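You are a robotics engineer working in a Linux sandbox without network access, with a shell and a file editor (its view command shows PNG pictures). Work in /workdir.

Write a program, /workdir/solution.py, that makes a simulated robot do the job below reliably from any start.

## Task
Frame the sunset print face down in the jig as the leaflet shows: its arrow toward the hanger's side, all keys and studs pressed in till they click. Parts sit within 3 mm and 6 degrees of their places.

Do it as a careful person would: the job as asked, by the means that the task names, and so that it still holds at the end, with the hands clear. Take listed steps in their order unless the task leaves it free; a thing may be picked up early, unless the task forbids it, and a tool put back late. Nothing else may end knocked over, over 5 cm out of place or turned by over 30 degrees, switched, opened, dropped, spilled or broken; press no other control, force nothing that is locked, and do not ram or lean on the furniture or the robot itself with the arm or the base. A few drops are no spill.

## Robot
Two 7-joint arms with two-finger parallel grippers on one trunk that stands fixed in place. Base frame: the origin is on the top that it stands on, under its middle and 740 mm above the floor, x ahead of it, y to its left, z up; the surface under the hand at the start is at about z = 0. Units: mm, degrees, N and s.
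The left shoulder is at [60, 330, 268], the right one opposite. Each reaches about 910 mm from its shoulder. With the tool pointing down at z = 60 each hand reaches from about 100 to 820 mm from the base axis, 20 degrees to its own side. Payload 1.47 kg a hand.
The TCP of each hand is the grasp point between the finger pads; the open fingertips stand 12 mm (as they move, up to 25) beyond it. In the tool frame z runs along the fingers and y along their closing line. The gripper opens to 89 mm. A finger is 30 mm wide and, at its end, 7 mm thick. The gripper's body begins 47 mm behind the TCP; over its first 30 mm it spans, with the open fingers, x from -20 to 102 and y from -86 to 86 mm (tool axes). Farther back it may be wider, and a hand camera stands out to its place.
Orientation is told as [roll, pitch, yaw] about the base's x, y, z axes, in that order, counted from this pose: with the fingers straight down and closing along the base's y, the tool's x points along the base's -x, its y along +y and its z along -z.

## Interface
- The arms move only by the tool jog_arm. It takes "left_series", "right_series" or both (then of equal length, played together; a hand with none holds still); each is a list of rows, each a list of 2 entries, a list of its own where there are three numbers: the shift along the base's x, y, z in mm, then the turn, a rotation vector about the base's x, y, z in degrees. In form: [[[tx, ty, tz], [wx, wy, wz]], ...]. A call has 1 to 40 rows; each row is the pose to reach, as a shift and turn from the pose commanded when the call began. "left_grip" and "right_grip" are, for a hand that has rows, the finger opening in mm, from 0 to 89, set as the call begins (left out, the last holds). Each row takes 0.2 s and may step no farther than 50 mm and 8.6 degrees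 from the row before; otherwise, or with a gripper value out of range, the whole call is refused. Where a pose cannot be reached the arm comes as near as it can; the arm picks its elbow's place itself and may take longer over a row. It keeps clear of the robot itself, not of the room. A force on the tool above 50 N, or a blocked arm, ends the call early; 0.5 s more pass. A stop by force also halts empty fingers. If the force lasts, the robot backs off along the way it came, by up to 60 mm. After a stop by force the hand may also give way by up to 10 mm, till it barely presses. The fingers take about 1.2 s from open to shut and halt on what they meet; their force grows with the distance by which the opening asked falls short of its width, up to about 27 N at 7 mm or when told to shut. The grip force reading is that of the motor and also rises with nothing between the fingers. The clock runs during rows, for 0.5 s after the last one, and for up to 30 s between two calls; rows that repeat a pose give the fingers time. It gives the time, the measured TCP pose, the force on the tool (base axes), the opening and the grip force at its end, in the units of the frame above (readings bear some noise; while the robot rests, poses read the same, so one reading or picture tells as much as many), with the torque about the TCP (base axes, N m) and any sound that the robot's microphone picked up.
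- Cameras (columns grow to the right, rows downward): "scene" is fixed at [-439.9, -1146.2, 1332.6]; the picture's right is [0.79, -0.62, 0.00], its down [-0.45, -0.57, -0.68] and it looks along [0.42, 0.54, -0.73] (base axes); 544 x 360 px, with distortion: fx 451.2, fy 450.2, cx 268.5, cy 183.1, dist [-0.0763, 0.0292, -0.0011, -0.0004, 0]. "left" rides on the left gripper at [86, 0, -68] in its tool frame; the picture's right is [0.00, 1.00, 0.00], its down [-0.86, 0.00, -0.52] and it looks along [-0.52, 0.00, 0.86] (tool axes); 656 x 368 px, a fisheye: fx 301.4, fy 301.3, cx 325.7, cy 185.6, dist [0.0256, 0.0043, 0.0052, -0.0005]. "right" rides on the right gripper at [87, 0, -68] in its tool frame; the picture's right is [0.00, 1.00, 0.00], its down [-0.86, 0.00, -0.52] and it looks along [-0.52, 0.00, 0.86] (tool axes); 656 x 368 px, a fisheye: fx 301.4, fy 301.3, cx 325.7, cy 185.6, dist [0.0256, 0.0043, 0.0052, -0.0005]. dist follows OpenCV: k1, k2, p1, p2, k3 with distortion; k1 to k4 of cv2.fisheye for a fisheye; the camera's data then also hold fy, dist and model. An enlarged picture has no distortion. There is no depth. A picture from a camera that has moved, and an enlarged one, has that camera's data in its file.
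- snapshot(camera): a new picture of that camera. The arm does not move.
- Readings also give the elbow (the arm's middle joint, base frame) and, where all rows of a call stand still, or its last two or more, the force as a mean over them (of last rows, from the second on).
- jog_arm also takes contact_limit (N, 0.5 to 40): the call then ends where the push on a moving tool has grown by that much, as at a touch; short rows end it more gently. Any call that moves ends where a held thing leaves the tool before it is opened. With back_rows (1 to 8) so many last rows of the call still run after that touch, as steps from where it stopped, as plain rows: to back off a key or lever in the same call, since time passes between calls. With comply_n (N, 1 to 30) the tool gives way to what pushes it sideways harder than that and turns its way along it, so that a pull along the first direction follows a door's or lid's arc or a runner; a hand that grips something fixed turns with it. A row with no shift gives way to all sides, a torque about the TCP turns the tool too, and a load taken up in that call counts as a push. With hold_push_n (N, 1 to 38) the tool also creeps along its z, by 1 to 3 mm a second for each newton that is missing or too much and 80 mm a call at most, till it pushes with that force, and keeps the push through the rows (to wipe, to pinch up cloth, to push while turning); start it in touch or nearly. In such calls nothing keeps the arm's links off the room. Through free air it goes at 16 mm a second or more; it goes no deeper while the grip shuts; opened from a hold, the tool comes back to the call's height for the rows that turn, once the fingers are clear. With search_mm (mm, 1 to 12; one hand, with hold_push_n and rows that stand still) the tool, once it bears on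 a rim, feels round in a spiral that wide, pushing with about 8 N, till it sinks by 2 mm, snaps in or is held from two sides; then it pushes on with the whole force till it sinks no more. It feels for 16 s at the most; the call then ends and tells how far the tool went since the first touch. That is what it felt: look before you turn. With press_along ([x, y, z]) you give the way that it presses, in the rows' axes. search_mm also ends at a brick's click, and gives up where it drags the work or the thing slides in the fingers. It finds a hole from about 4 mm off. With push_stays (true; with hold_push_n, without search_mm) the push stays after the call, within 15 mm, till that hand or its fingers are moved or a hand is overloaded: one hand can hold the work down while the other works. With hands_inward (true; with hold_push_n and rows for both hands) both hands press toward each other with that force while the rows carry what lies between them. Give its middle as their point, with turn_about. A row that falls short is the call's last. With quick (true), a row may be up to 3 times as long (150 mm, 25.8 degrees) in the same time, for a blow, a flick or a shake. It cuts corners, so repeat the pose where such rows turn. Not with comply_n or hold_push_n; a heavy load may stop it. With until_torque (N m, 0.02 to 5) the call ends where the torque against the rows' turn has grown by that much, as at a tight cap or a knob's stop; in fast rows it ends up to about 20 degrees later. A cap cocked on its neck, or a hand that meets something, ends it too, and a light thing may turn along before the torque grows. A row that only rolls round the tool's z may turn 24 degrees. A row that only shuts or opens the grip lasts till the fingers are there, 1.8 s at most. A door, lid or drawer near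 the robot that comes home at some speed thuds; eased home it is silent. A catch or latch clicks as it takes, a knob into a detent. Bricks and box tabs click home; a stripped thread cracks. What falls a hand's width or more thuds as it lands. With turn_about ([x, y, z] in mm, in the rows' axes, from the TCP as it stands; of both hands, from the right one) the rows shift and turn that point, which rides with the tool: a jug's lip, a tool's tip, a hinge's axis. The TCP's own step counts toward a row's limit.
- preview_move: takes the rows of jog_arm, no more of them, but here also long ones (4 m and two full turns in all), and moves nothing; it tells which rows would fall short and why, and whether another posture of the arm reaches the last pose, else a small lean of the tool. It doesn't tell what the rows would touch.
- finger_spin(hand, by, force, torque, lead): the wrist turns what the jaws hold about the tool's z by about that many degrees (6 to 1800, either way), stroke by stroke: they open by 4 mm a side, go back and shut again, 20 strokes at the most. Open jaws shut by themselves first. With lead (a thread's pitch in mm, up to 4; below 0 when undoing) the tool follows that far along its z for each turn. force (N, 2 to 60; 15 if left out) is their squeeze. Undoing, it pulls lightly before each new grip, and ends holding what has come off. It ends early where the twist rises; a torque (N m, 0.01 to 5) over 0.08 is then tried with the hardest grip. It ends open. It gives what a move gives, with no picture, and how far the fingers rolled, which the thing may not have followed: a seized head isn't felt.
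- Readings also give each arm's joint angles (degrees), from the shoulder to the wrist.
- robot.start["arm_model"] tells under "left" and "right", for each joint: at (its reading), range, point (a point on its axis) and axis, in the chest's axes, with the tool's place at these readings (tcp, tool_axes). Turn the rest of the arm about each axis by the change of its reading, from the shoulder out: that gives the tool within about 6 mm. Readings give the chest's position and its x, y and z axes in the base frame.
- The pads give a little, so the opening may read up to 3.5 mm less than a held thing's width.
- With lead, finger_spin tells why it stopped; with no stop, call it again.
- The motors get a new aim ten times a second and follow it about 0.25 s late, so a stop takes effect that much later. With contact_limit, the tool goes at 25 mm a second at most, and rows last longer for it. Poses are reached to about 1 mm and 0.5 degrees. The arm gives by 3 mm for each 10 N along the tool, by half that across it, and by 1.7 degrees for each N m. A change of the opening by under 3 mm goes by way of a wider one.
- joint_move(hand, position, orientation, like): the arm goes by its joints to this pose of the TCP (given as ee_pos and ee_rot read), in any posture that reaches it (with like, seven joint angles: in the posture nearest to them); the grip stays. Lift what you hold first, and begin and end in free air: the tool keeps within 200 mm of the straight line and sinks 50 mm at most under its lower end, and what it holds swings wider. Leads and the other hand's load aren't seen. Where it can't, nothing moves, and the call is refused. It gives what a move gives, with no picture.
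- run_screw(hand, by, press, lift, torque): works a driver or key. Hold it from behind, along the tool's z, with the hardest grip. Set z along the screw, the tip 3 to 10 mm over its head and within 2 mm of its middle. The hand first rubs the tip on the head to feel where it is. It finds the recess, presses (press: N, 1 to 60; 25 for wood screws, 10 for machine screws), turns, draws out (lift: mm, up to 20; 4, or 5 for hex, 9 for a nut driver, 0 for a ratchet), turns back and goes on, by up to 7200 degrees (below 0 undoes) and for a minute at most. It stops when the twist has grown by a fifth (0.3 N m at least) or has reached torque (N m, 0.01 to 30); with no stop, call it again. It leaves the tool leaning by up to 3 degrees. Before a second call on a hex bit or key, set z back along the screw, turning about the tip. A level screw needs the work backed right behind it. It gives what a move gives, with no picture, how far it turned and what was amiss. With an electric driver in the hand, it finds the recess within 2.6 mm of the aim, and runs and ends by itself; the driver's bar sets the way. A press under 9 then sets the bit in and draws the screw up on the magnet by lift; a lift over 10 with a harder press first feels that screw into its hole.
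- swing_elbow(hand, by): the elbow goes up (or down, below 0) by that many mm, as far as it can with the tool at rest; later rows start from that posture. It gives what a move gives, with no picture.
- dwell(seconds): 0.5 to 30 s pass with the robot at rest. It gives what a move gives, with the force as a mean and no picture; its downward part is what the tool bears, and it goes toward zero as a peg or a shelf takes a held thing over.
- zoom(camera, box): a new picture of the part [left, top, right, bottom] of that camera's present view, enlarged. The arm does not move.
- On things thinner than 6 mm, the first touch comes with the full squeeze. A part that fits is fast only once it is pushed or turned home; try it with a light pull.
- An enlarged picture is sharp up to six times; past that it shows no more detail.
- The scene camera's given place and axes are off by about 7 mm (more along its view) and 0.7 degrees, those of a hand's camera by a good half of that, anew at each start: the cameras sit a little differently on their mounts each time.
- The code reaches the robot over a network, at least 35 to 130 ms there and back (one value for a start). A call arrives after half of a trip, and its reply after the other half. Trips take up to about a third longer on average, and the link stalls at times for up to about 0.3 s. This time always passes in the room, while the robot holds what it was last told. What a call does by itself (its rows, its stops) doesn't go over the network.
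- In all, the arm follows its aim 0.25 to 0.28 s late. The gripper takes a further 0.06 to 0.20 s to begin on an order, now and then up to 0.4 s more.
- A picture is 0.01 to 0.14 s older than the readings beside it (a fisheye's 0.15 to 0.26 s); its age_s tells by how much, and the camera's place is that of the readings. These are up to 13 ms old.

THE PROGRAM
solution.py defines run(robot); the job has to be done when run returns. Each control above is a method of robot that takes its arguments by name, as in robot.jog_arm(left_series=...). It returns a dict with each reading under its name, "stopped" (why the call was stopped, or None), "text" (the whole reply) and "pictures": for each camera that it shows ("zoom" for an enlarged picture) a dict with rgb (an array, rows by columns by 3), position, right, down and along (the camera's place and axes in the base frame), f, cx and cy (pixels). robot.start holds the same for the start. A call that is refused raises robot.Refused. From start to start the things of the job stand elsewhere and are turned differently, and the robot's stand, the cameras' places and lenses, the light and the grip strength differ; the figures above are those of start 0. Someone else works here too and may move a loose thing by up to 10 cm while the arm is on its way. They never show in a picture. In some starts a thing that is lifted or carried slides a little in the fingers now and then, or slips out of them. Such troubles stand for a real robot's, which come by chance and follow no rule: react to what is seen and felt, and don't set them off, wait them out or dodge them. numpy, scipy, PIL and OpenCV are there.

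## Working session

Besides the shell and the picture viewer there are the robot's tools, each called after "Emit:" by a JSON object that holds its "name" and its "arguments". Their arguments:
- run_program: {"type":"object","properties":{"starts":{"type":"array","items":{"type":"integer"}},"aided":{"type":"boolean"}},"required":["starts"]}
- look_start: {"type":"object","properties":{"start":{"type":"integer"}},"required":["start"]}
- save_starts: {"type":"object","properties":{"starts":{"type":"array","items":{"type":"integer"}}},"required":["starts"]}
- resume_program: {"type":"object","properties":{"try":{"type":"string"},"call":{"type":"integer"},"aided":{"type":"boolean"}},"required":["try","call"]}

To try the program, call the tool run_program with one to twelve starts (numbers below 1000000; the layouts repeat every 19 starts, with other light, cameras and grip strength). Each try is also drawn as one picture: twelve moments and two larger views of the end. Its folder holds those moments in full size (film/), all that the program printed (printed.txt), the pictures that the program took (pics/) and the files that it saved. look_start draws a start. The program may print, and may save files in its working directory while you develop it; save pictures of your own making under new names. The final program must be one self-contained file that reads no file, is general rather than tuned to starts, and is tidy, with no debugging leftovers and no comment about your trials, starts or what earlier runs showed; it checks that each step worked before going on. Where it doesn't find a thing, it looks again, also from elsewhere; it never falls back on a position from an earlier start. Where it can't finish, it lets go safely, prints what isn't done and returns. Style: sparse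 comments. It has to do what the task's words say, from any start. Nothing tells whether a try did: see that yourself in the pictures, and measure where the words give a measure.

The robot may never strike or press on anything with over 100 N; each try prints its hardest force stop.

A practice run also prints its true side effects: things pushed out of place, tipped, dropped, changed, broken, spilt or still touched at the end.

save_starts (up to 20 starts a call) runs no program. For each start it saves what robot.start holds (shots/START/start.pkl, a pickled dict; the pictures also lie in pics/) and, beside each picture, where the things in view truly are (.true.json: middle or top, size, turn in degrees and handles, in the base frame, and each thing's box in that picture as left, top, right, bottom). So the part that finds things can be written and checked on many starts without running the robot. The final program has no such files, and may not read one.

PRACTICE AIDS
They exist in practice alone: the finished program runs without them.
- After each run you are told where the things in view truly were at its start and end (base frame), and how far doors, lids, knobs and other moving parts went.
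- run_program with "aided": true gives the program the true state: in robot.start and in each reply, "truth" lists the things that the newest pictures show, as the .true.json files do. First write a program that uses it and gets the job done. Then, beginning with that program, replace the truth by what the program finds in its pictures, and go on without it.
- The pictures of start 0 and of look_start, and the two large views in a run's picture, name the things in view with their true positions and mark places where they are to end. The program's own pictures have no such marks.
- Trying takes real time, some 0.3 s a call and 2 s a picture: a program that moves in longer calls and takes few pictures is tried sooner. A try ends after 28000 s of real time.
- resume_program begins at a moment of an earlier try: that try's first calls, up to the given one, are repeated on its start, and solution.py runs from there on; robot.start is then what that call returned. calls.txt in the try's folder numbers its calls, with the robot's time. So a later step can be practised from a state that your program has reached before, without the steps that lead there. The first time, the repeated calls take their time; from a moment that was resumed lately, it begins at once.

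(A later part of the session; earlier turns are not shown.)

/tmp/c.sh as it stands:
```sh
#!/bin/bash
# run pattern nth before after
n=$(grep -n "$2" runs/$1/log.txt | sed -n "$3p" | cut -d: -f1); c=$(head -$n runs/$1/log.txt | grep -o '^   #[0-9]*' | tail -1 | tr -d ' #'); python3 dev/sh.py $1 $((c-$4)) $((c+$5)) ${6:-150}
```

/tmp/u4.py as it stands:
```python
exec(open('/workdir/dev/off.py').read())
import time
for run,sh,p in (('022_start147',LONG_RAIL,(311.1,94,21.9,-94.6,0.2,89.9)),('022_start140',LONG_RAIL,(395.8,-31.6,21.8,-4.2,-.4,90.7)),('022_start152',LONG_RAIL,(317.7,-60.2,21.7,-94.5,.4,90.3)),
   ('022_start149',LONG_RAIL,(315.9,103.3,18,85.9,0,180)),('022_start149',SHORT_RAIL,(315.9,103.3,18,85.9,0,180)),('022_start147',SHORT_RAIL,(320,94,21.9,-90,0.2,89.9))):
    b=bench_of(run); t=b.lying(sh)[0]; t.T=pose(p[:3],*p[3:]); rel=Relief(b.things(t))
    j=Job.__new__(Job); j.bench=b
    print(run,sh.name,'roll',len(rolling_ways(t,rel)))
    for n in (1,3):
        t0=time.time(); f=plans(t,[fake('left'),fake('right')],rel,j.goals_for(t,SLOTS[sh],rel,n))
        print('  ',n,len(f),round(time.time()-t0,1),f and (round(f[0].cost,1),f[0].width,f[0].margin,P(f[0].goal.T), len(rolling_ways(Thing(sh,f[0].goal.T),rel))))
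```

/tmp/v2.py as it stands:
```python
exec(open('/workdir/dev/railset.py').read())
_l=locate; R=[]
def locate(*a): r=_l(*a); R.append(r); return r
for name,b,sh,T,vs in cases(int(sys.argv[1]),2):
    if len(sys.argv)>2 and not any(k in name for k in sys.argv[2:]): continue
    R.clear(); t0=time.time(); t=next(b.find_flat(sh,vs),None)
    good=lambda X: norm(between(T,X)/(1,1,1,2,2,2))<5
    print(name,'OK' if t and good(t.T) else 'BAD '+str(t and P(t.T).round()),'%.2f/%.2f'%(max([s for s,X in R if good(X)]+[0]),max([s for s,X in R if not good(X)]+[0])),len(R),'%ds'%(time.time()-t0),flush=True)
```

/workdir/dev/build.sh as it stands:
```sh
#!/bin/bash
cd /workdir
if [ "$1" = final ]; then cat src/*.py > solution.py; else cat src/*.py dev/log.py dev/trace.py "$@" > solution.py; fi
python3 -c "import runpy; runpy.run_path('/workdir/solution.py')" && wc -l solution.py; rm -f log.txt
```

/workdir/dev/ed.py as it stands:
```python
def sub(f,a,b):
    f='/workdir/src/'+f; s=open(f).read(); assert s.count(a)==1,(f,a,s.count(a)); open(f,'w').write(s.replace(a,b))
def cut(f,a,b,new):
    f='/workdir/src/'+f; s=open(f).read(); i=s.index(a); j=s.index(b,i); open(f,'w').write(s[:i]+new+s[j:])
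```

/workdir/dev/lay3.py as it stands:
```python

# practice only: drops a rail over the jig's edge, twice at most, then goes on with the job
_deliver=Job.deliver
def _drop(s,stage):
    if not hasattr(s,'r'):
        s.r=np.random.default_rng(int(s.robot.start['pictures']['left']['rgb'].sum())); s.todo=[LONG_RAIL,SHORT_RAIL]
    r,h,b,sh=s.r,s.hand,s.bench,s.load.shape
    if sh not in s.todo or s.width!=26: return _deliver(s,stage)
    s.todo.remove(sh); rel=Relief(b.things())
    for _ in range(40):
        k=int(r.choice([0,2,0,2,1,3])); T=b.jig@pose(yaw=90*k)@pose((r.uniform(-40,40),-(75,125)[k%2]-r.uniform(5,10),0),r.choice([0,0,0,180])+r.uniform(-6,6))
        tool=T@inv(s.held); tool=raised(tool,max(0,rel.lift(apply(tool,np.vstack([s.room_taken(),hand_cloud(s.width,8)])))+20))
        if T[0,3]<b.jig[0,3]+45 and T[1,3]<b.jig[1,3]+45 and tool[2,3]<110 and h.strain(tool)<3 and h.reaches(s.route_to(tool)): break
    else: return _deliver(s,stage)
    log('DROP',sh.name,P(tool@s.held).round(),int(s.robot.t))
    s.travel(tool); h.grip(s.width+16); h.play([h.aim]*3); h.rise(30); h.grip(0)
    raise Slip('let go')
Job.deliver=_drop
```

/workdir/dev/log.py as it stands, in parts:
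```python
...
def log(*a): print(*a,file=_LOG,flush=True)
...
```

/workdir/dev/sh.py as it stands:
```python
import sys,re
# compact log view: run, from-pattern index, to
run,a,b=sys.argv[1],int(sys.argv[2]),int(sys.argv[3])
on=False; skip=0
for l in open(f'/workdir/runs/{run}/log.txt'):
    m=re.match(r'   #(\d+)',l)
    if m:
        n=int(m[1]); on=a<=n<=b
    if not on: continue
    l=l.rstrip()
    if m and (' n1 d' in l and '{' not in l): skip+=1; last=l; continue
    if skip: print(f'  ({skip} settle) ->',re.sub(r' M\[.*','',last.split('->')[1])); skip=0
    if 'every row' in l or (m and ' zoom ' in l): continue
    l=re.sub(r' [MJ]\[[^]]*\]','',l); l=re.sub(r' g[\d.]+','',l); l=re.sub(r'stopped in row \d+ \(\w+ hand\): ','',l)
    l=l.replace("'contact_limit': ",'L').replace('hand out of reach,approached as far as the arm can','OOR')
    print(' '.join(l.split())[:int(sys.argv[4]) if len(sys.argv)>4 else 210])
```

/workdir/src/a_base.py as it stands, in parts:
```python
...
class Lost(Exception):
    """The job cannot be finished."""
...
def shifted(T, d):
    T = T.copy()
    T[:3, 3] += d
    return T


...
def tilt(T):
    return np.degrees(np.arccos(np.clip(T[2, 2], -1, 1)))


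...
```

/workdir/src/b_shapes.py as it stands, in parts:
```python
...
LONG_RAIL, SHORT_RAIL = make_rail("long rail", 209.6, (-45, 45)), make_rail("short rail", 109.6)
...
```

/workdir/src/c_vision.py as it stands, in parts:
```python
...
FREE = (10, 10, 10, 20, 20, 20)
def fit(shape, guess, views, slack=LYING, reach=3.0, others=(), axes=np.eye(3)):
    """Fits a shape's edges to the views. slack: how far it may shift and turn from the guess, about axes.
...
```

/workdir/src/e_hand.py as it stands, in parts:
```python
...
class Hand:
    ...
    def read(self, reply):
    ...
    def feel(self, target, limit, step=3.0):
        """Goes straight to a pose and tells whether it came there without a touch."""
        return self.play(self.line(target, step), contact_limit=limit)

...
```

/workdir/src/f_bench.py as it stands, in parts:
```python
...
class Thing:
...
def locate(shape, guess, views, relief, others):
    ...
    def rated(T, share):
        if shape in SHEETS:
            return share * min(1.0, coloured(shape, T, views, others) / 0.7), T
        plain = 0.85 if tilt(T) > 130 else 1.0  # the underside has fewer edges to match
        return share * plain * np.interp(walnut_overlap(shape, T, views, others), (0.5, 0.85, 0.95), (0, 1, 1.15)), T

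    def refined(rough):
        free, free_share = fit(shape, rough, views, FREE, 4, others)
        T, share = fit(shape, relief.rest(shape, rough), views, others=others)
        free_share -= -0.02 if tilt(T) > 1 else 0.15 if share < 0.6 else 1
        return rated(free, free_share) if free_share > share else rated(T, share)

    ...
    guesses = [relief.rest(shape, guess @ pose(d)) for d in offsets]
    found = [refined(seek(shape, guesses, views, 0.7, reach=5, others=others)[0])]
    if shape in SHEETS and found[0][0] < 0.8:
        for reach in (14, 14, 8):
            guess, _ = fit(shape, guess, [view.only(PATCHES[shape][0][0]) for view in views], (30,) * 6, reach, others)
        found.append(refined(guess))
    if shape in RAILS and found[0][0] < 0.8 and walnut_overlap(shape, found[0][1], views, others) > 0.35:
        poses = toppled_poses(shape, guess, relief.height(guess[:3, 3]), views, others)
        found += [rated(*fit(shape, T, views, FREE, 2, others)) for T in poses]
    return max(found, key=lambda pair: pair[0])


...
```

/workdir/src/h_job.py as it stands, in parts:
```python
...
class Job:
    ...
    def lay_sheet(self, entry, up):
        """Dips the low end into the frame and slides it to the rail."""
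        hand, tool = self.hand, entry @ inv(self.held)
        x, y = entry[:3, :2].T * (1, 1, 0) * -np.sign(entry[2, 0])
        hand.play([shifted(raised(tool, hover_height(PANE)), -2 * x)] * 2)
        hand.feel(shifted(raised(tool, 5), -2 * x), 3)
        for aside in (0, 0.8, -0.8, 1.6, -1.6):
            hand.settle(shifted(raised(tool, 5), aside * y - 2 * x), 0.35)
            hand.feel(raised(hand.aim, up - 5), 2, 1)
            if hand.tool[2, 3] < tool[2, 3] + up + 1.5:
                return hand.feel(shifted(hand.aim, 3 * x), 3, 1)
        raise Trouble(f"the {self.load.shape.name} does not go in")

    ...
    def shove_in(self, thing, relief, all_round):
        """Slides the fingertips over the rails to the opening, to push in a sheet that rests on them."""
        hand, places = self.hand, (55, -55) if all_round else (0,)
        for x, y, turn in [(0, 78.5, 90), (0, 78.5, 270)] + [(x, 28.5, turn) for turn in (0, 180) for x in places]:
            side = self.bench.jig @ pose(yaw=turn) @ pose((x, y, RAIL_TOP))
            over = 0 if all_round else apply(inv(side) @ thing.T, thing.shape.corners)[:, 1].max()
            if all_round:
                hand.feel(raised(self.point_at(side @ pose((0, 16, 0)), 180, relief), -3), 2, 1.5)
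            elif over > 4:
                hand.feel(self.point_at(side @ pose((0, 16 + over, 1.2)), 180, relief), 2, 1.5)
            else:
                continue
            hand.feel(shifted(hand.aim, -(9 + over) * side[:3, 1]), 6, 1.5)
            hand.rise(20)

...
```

```bash
cd /workdir; /tmp/c.sh 023_start162 "print is not seated" 1 100 0 135 | grep -v "settle)\|n6 d\[ 0. 0. [24][05]" | head -64; /tmp/c.sh 023_start160 "pane does not go in" 1 32 0 135 | head -24
```

```text
#616 t1179 l n5 d[ 0. 0. -4.7] {L2} -> [411.7,19.8,72.9] [0.0,-10.0,89.8] F[-0.4,0.2,0.1] o56.5
#617 t1180 l n3 d[0. 3. 0.] {L3} -> [411.7,22.1,72.5] [0.0,-10.0,89.8] F[1.2,-0.8,-0.5] o56.5
#618 t1182 l n1 d[0. 0. 0.] {'left_grip': 65.4} -> [411.7,22.2,72.4] [0.0,-10.0,89.8] F[1.6,0.9,-1.1] o64.9
SECURE <print [411.8 65.6 34. -90.2 -0. -0. ] s1 f0>
#621 t1188 l n11 d[ -0.1 42.6 -23.5] {'left_grip': 0.0} -> [411.8,64.7,74.4] [-0.2,0.0,89.9] F[0.2,0.3,0.0] o0.1
#623 t1192 l n21 d[ 0. 0. -20.] {L2} -> [412.0,65.1,62.9] [-0.2,0.0,89.9] F[0.5,-0.9,-0.3] o0.1 touch
#625 t1199 l n21 d[ 0.1 94.5 -28.7] -> [412.2,159.8,79.4] [-0.2,0.0,179.9] F[-0.2,-0.6,-0.5] o0.1
#627 t1203 l n13 d[ 0. 0. -19.] {L2} -> [411.2,159.5,63.0] [-0.2,0.0,179.8] F[-0.7,0.2,0.0] o0.1 touch
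#628 t1205 l n6 d[-0. -9. -0.] {L6} -> [411.8,150.3,63.9] [-0.2,-0.1,179.8] F[-0.2,0.1,0.2] o0.1
#630 t1210 l n14 d[ -0.2 -180. -3.8] -> [412.0,-28.6,80.0] [-0.2,-0.1,179.9] F[1.0,-0.5,0.2] o0.1
#633 t1215 l n13 d[ 0. 0. -19.] {L2} -> [411.0,-29.2,63.0] [-0.3,-0.1,179.9] F[-0.5,-0.5,0.4] o0.1 touch
#634 t1217 l n7 d[0. 9. 0.] {L6} -> [411.0,-20.5,63.3] [-0.2,-0.1,179.9] F[0.4,-0.6,-0.6] o0.1
#636 t1223 l n21 d[44.5 30.5 -3.8] -> [455.4,10.1,79.9] [-0.2,0.0,89.9] F[0.2,0.0,-0.1] o0.1
#639 t1228 l n13 d[ 0. 0. -19.] {L2} -> [456.2,10.1,63.1] [-0.2,0.0,89.9] F[0.1,-0.1,0.5] o0.1 touch
#640 t1230 l n7 d[-9. 0. 0.] {L6} -> [447.5,10.1,62.9] [-0.2,0.0,89.8] F[-0.4,-0.4,-0.3] o0.1
#642 t1235 l n12 d[ 9.1 110. -3.9] -> [457.0,117.9,80.4] [-0.2,0.0,89.7] F[-0.6,-0.2,-0.6] o0.1
#646 t1240 l n13 d[ 0. 0. -19.] {L2} -> [455.3,121.2,63.1] [-0.1,0.0,89.7] F[-0.2,0.0,-0.6] o0.1 touch
#647 t1242 l n7 d[-9. 0. 0.] {L6} -> [446.4,120.5,63.1] [-0.2,0.0,89.7] F[0.3,-0.7,0.0] o0.1
#649 t1247 l n11 d[-80. 0.1 -3.9] -> [366.6,122.3,79.6] [-0.1,0.0,90.0] F[0.4,0.1,0.9] o0.1
#655 t1254 l n13 d[ 0. 0. -19.] {L2} -> [367.6,120.1,63.0] [-0.1,0.0,90.0] F[-0.1,-0.1,0.5] o0.1 touch
#656 t1255 l n7 d[ 9. -0. -0.] {L6} -> [371.6,120.3,63.2] [-0.1,0.0,90.0] F[0.0,0.0,-0.5] o0.1 touch
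#658 t1260 l n12 d[ -4.4 -110. -3.8] -> [368.4,11.5,79.1] [0.0,-0.1,90.0] F[-0.6,-0.2,0.5] o0.1
#662 t1266 l n13 d[ 0. 0. -19.] {L2} -> [366.4,9.1,62.9] [0.0,-0.1,90.0] F[-0.8,1.2,-0.2] o0.1 touch
#663 t1268 l n7 d[ 9. -0. -0.] {L6} -> [374.7,9.1,63.0] [0.0,-0.1,90.0] F[0.0,-1.4,-0.1] o0.1
#665 t1272 l n11 d[35.6 55. -8.7] -> [410.3,64.1,74.1] [0.0,-0.1,90.0] F[-0.8,-0.4,0.5] o0.1
#668 t1277 l n21 d[ 0. 0. -20.] {L2} -> [411.0,65.1,62.8] [0.0,-0.1,90.0] F[-0.6,0.3,0.2] o0.1 touch
#670 t1284 l n21 d[ 0.1 94.5 -28.6] -> [411.7,159.6,78.8] [0.0,0.0,180.0] F[0.9,-0.6,0.4] o0.1
#672 t1288 l n13 d[ 0. 0. -19.] {L2} -> [411.4,159.4,63.1] [0.0,0.0,180.0] F[-1.0,0.3,-0.4] o0.1 touch
#673 t1290 l n6 d[-0. -9. -0.] {L6} -> [411.6,150.5,63.1] [-0.1,-0.1,180.0] F[0.0,-0.4,-0.2] o0.1
#675 t1295 l n14 d[ -0.2 -180. -3.9] -> [410.6,-29.6,78.6] [0.0,-0.1,179.9] F[0.2,0.1,0.1] o0.1
#679 t1301 l n13 d[ 0. 0. -19.] {L2} -> [412.6,-29.8,63.0] [0.0,-0.1,179.9] F[-0.7,0.3,0.1] o0.1 touch
#680 t1303 l n7 d[0. 9. 0.] {L6} -> [412.4,-21.0,63.1] [0.0,-0.1,179.9] F[0.2,0.4,-0.6] o0.1
#682 t1309 l n21 d[44.5 30.5 -3.8] -> [456.7,9.9,80.2] [-0.3,-0.1,89.9] F[-0.1,-0.2,0.4] o0.1
#684 t1313 l n13 d[ 0. 0. -19.] {L2} -> [456.5,9.5,63.1] [-0.3,-0.1,89.9] F[-0.1,1.8,0.1] o0.1 touch
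#685 t1315 l n7 d[-9. 0. 0.] {L6} -> [447.3,10.1,63.1] [-0.3,-0.1,89.9] F[0.3,0.1,0.2] o0.1
#687 t1320 l n12 d[ 9.1 110. -3.9] -> [457.7,118.7,81.4] [-0.3,-0.1,89.9] F[0.7,0.3,0.1] o0.1
#690 t1325 l n13 d[ 0. 0. -19.] {L2} -> [456.0,120.5,63.1] [-0.3,-0.1,89.9] F[-0.5,-0.6,1.3] o0.1 touch
#691 t1327 l n7 d[-9. 0. 0.] {L6} -> [447.1,120.8,63.3] [-0.3,-0.1,89.9] F[-0.3,0.9,-0.3] o0.1
#693 t1331 l n11 d[-80. 0.1 -3.9] -> [367.9,122.4,78.2] [-0.3,-0.1,89.9] F[0.7,0.2,-0.7] o0.1
#696 t1336 l n13 d[ 0. 0. -19.] {L2} -> [366.0,119.6,63.1] [-0.3,-0.1,89.9] F[0.8,-0.2,0.4] o0.1 touch
#697 t1337 l n7 d[ 9. -0. -0.] {L6} -> [368.0,119.4,63.0] [-0.3,-0.1,89.9] F[-0.1,0.5,-0.1] o0.1 touch
#699 t1342 l n12 d[ -0.8 -110. -3.9] -> [367.1,9.9,78.5] [-0.2,-0.2,90.0] F[-0.6,0.1,0.2] o0.1
#701 t1346 l n13 d[ 0. 0. -19.] {L2} -> [367.3,10.2,63.2] [-0.2,-0.2,90.0] F[-0.8,0.0,0.1] o0.1 touch
#702 t1348 l n7 d[ 9. -0. -0.] {L6} -> [375.6,9.5,63.4] [-0.2,-0.2,90.0] F[-0.1,0.5,-0.2] o0.1
#704 t1353 l n11 d[35.6 55. -9. ] -> [411.4,63.9,74.4] [-0.2,-0.1,90.0] F[-0.5,0.3,-0.6] o0.1
#707 t1358 l n21 d[ 0. 0. -20.] {L2} -> [411.8,65.6,62.8] [-0.1,-0.1,90.0] F[-0.8,1.2,0.5] o0.1 touch
!! secure Trouble the print is not seated
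RECOVER
  (4 settle) ->  [410.9,112.1,68.7] [0.0,-0.9,90.1] F[-0.1,0.1,-0.3]
#778 t1924 l n5 d[ 0. 0. -4.7] {L2} -> [411.0,111.4,67.0] [0.0,-0.9,90.1] F[0.5,-0.3,-1.1] o56.3 touch
  (12 settle) ->  [413.2,112.8,68.7] [0.0,-0.9,90.1] F[0.0,-0.1,-0.6]
#791 t1935 l n5 d[ 0. 0. -4.7] {L2} -> [412.9,111.8,68.0] [0.0,-1.0,90.1] F[0.3,-0.2,0.4] o56.3 touch
  (7 settle) ->  [410.1,112.1,69.0] [0.0,-0.9,90.1] F[-0.9,-0.1,-0.3]
#799 t1942 l n5 d[ 0. 0. -4.7] {L2} -> [410.3,112.3,67.5] [0.0,-1.0,90.2] F[-0.1,-0.6,0.3] o56.3 touch
  (6 settle) ->  [413.4,111.8,69.1] [0.0,-0.9,90.2] F[-0.6,-0.4,-0.1]
#806 t1948 l n5 d[ 0. 0. -4.7] {L2} -> [413.6,111.8,68.1] [0.0,-1.0,90.2] F[-0.1,0.3,-0.2] o56.3 touch
!! insert Trouble the pane does not go in
RECOVER
```

```bash
cd /workdir; python3 - <<'E'
exec(open('/workdir/dev/ed.py').read())
sub('f_bench.py','[rated(*fit(shape, T, views, FREE, 2, others)) for T in poses]','[refined(T) if tilt(T) < 8 else rated(*fit(shape, T, views, FREE, 2, others)) for T in poses]')
E
/tmp/c.sh 023_start162 "^PICK <print" 1 0 27 175 | grep -v preview; n=$(grep -n "print is not seated" runs/023_start162/log.txt | head -1 | cut -d: -f1); tail -n +$n runs/023_start162/log.txt | grep '^PICK\|^SECURE\|^=review\|^!!\|^=choose' | cut -c1-110 | head -14
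```

```text
#583 t1143 l n6 d[ 0. 0. 45.] -> [412.1,64.8,101.2] [0.2,-0.3,89.7] F[-0.2,-0.4,-0.5] o36.5
PICK <print [214.9 314.9 19.9 -90. 0. 0. ] s1 f0>
#584 t1146 l n1 d[0. 0. 0.] {'left_grip': 72.4} -> [411.9,65.0,101.0] [0.2,-0.3,89.7] F[0.0,0.1,0.3] o72.2
  (1 settle) ->  [411.9,65.0,101.0] [0.2,-0.3,89.7] F[0.4,0.1,-0.1]
  (1 settle) ->  [411.9,65.0,101.0] [0.2,-0.3,89.7] F[0.2,-0.6,-0.4]
=choose_plan -> Plan(c6.9 left w56.4 m8.0 tip[40. -0. -4.9] Goal([411.7 66.4 49.8 -90.1 -8. -0. ] slot) put[412. 22. 72. 90. -10. 0.])
#591 t1152 l n16 d[-196.8 203. -19.9] -> [214.9,269.2,79.8] [0.3,-18.3,89.7] F[0.4,0.4,-0.7] o72.2
=recheck <print [214.9 314.9 19.9 -90. 0. 0. ] s1 f1> [v85] -> [0.94 [214.74 315.53 19.92 -90.01 0.04 0.02]]
#593 t1153 l n3 d[ -0.2 0.7 -25. ] -> [214.7,268.9,56.6] [0.4,-18.3,89.7] F[1.0,0.2,-0.7] o72.2
#594 t1155 l n7 d[ 0. -0. -20.] {L4} -> [214.4,269.1,35.7] [0.3,-18.3,89.7] F[0.4,0.0,0.4] o72.2
  (1 settle) ->  [214.4,269.0,35.7] [0.3,-18.2,89.7] F[-0.6,-0.4,-1.1]
#596 t1158 l n1 d[0. 0. 0.] {'left_grip': 0.0} -> [214.4,268.9,35.9] [0.3,-18.2,89.7] F[-0.6,-0.5,0.0] o56.5
#597 t1159 l n2 d[0. 0. 0.] -> [214.4,268.9,35.9] [0.3,-18.2,89.7] F[-0.3,0.8,0.8] o56.5
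=recheck <print [214.7 315.5 19.9 -90. 0. 0. ] s1 f1> [v86] -> [0.51 [214.31 316.8 19.93 -90.31 0.04 0.01]]
=in_fingers v86 -> [[-39.67 0.18 29. 0.09 18.24 178.68] 0.89]
#599 t1161 l n6 d[ 0. 0. 20.] -> [214.0,269.1,56.1] [0.3,-18.2,89.7] F[-0.3,-0.9,-0.1] o56.5
#601 t1166 l n21 d[ 197.1 -247.6 32.7] -> [410.9,21.7,89.4] [0.5,-10.5,89.7] F[-0.1,-0.3,-0.1] o56.5
INSERT Goal([411.7 66.4 49.8 -90.1 -8. -0. ] slot)
=in_fingers v87 -> [[-39.39 0.17 28.59 0.13 18.34 178.68] 0.74]
=fit jig [v87] [-0.22 0.54 0.03 -0.03 -0. 0.06] 0.93
=fit frame [v87] [ 0.34 -0.14 -0. 0. 0.01 -0.22] 0.69
=fit frame [v87] [ 0.11 0.43 0. -0. 0.01 -0.15] 0.69
#603 t1168 l n2 d[-0. -1.6 0. ] -> [411.2,19.2,88.8] [0.5,-10.5,89.7] F[-0.2,0.1,-0.8] o56.5
#604 t1169 l n4 d[ 0. 0. -11.] {L3} -> [411.7,20.2,77.3] [0.5,-10.5,89.7] F[-0.7,-0.7,0.0] o56.5
!! secure Trouble the print is not seated
=review [v88 v89] -> [<stud [164.4 33.3 14. -0.2 -0. 0. ] s1 f0> <key [ 247.9 -334.4 10.5 39.2 -23.6 73.6] s0 
=review [v90 v91] -> [<print [412. 64.3 38.3 -90.4 -3.2 -0.1] s0 f0>]
PICK <print [412. 64.3 38.3 -90.4 -3.2 -0.1] s1 f0>
=choose_plan ->
SECURE <print [412. 64.3 38.3 -90.4 -3.2 -0.1] s0 f1>
!! secure Trouble the print is not seated
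=review [v92 v93] -> [<key [ 248.8 -334.3 10.4 40.5 -26.2 75.1] s0 f0>]
=review [v94 v95] -> [<print [412. 64. 38.7 -90.6 -2.7 -0.4] s0 f0>]
PICK <print [412. 64. 38.7 -90.6 -2.7 -0.4] s1 f0>
=choose_plan ->
SECURE <print [412. 64. 38.7 -90.6 -2.7 -0.4] s0 f1>
!! secure Trouble the print is not seated
=review [v96 v97] -> []
```

```bash
cd /workdir; cat > /tmp/s1.py <<'E'
import re,glob,collections
C=collections.Counter()
for f in sorted(glob.glob('runs/01[789]_*/log.txt')+glob.glob('runs/02[03]_*/log.txt')):
    L=open(f).read().split('\n'); i=0
    for i,l in enumerate(L):
        m=re.match(r'SECURE <(pane|mount|print|backing)',l)
        if m and any('_grip\': 65.4' in x for x in L[i-4:i]):
            sl=[x for x in L[i-6:i] if "'contact_limit': 3}" in x]
            j=next(k for k in range(i+1,len(L)) if not L[k].startswith('   #'))
            presses=sum(' n21 ' in x and "'contact_limit': 2}" in x for x in L[i:j])
            C[(m[1],'touch' if sl and 'touch' in sl[-1] else 'free',presses,L[j].startswith('!!'))]+=1
for k in sorted(C): print(k,C[k])
E
python3 /tmp/s1.py; cat runs/01[789]_*/log.txt runs/02[03]_*/log.txt | grep '^!!' | sed 's/(.*//' | sort | uniq -c | sort -rn | head -40
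```

```text
('backing', 'free', 1, False) 21
('backing', 'free', 2, False) 1
('backing', 'touch', 1, False) 2
('mount', 'free', 0, False) 6
('mount', 'free', 1, False) 23
('mount', 'free', 3, True) 2
('mount', 'touch', 0, False) 1
('pane', 'free', 0, False) 7
('pane', 'free', 1, False) 20
('pane', 'free', 2, False) 1
('pane', 'free', 3, True) 1
('print', 'free', 0, False) 1
('print', 'free', 1, False) 14
('print', 'free', 2, False) 1
('print', 'free', 3, True) 1
('print', 'touch', 1, False) 1
     71 !! inspect Trouble the short rail is not where it was
     60 !! step Slip a part was let go for practice
     56 !! look_round Trouble there is no place to look from
     55 !! inspect Trouble there is no place to look from
     41 !! inspect Trouble the long rail is not where it was
     34 !! pick Trouble the fingers did not get down to the key
     27 !! pick Trouble the fingers did not close on the long rail
     19 !! step Slip let go
     18 !! inspect Trouble the pane is not where it was
     15 !! step Slip a part slipped out of the fingers
     15 !! pick Trouble the fingers did not close on the print
     14 !! insert Trouble the long rail does not go in
      8 !! pick Trouble the fingers did not close on the short rail
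      7 !! pick Trouble the pane is not as it was
      7 !! inspect Trouble the print is not where it was
      6 !! pick Trouble the fingers did not close on the pane
      6 !! calibrate Trouble the right hand was held up on its way
      5 !! pick Trouble the long rail is not as it was
      5 !! pick Trouble the key is not as it was
      5 !! pick Slip a part slipped out of the fingers
      4 !! secure Trouble the print is not seated
      4 !! pick Trouble the stud is not as it was
      3 !! pick Trouble the short rail is not as it was
      3 !! pick Trouble the fingers did not get down to the long rail
      3 !! look_round Trouble the right hand was held up on its way
      2 !! survey Lost it was not found on the table
      2 !! secure Trouble the right hand was held up on its way
      2 !! secure Trouble the pane is not seated
      2 !! secure Trouble the mount is not seated
      2 !! pick Trouble the fingers did not get down to the print
      2 !! inspect Trouble the right hand was held up on its way
      1 !! step Refused it found no way there; nothing moved
      1 !! secure Trouble the stud is not seated
      1 !! secure Trouble the long rail is not seated
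      1 !! secure Trouble the key is not seated
      1 !! pick Trouble the left hand was held up on its way
      1 !! pick Trouble the fingers did not close on the backing
      1 !! pick Lost no way was found to take the print
      1 !! pick Lost no way was found to take the pane
      1 !! loosen Lost no way was found to take the short rail
```

```bash
cd /workdir; python3 - <<'E'
exec(open('/workdir/dev/ed.py').read())
sub('h_job.py','hand.feel(shifted(hand.aim, 3 * x), 3, 1)','hand.feel(shifted(hand.aim, 4.5 * x), 2.5, 0.8)')
sub('h_job.py','-(9 + over) * side','-(11.5 + over) * side')
s=open('/workdir/dev/lay3.py').read()
s=s.replace("s.todo=[LONG_RAIL,SHORT_RAIL]","s.inj=s.r.random()<0.35; s.todo=[LONG_RAIL,SHORT_RAIL]*int(s.inj)")
s+='''_st=Job.step
def _st2(s,shape):
    if getattr(s,'inj',0) and s.robot.t>1230: raise Lost('dev end')
    return _st(s,shape)
Job.step=_st2
'''
open('/workdir/dev/lay4.py','w').write(s)
E
export OMP_NUM_THREADS=1; (timeout 200 python3 /tmp/v2.py 0 "161 v79" "158 v66" "154 v44" "159 v" "160 v8" > /tmp/o0 & timeout 200 python3 /tmp/v2.py 1 "160 v4" "154 v62" "158 v84" "157 v26" > /tmp/o1; wait); cat /tmp/o0 /tmp/o1; python3 /tmp/u4.py | cut -c1-110 | grep -v '^   3'; dev/build.sh dev/lay4.py
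```

```text
161 v79 s180 OK 0.55/0.29 16 58s
158 v66 s90 OK 0.60/0.00 13 36s
154 v44 s180 OK 0.90/0.00 2 7s
159 v48 s90 OK 0.72/0.37 16 40s
160 v81 s90 OK 0.73/0.00 2 9s
160 v83 s90 OK 0.99/0.00 1 6s
160 v85 s90 OK 0.80/0.00 2 8s
160 v87 s90 OK 0.99/0.00 1 7s
158 v84 s45 OK 0.75/0.00 2 9s
154 v62 s180 OK 0.84/0.00 2 8s
157 v26 l1 OK 1.08/0.00 2 11s
160 v43 l22 OK 0.85/0.00 2 11s
022_start147 long rail roll 0
   1 660 0.6 (np.float64(10.6), 18, np.float64(5.0), array([ 372., -169.,   22., -135.,    0.,   90.]), 3)
022_start140 long rail roll 0
   1 214 0.4 (np.float64(11.3), 18, np.float64(8.0), array([ 327., -155.,   22.,  -90.,    0.,   90.]), 3)
022_start152 long rail roll 0
   1 175 0.4 (np.float64(12.0), 18, np.float64(8.0), array([ 312., -275.,   22.,   90.,    0.,   90.]), 3)
022_start149 long rail roll 3
   1 0 0.4 []
022_start149 short rail roll 0
   1 352 0.4 (np.float64(14.6), 31, np.float64(8.0), array([ 356., -164.,   18.,  135.,    0.,  180.]), 3)
022_start147 short rail roll 0
   1 1062 0.7 (np.float64(10.8), 18, np.float64(8.0), array([ 372., -169.,   22.,  -45.,   -0.,   90.]), 3)
2047 solution.py
```

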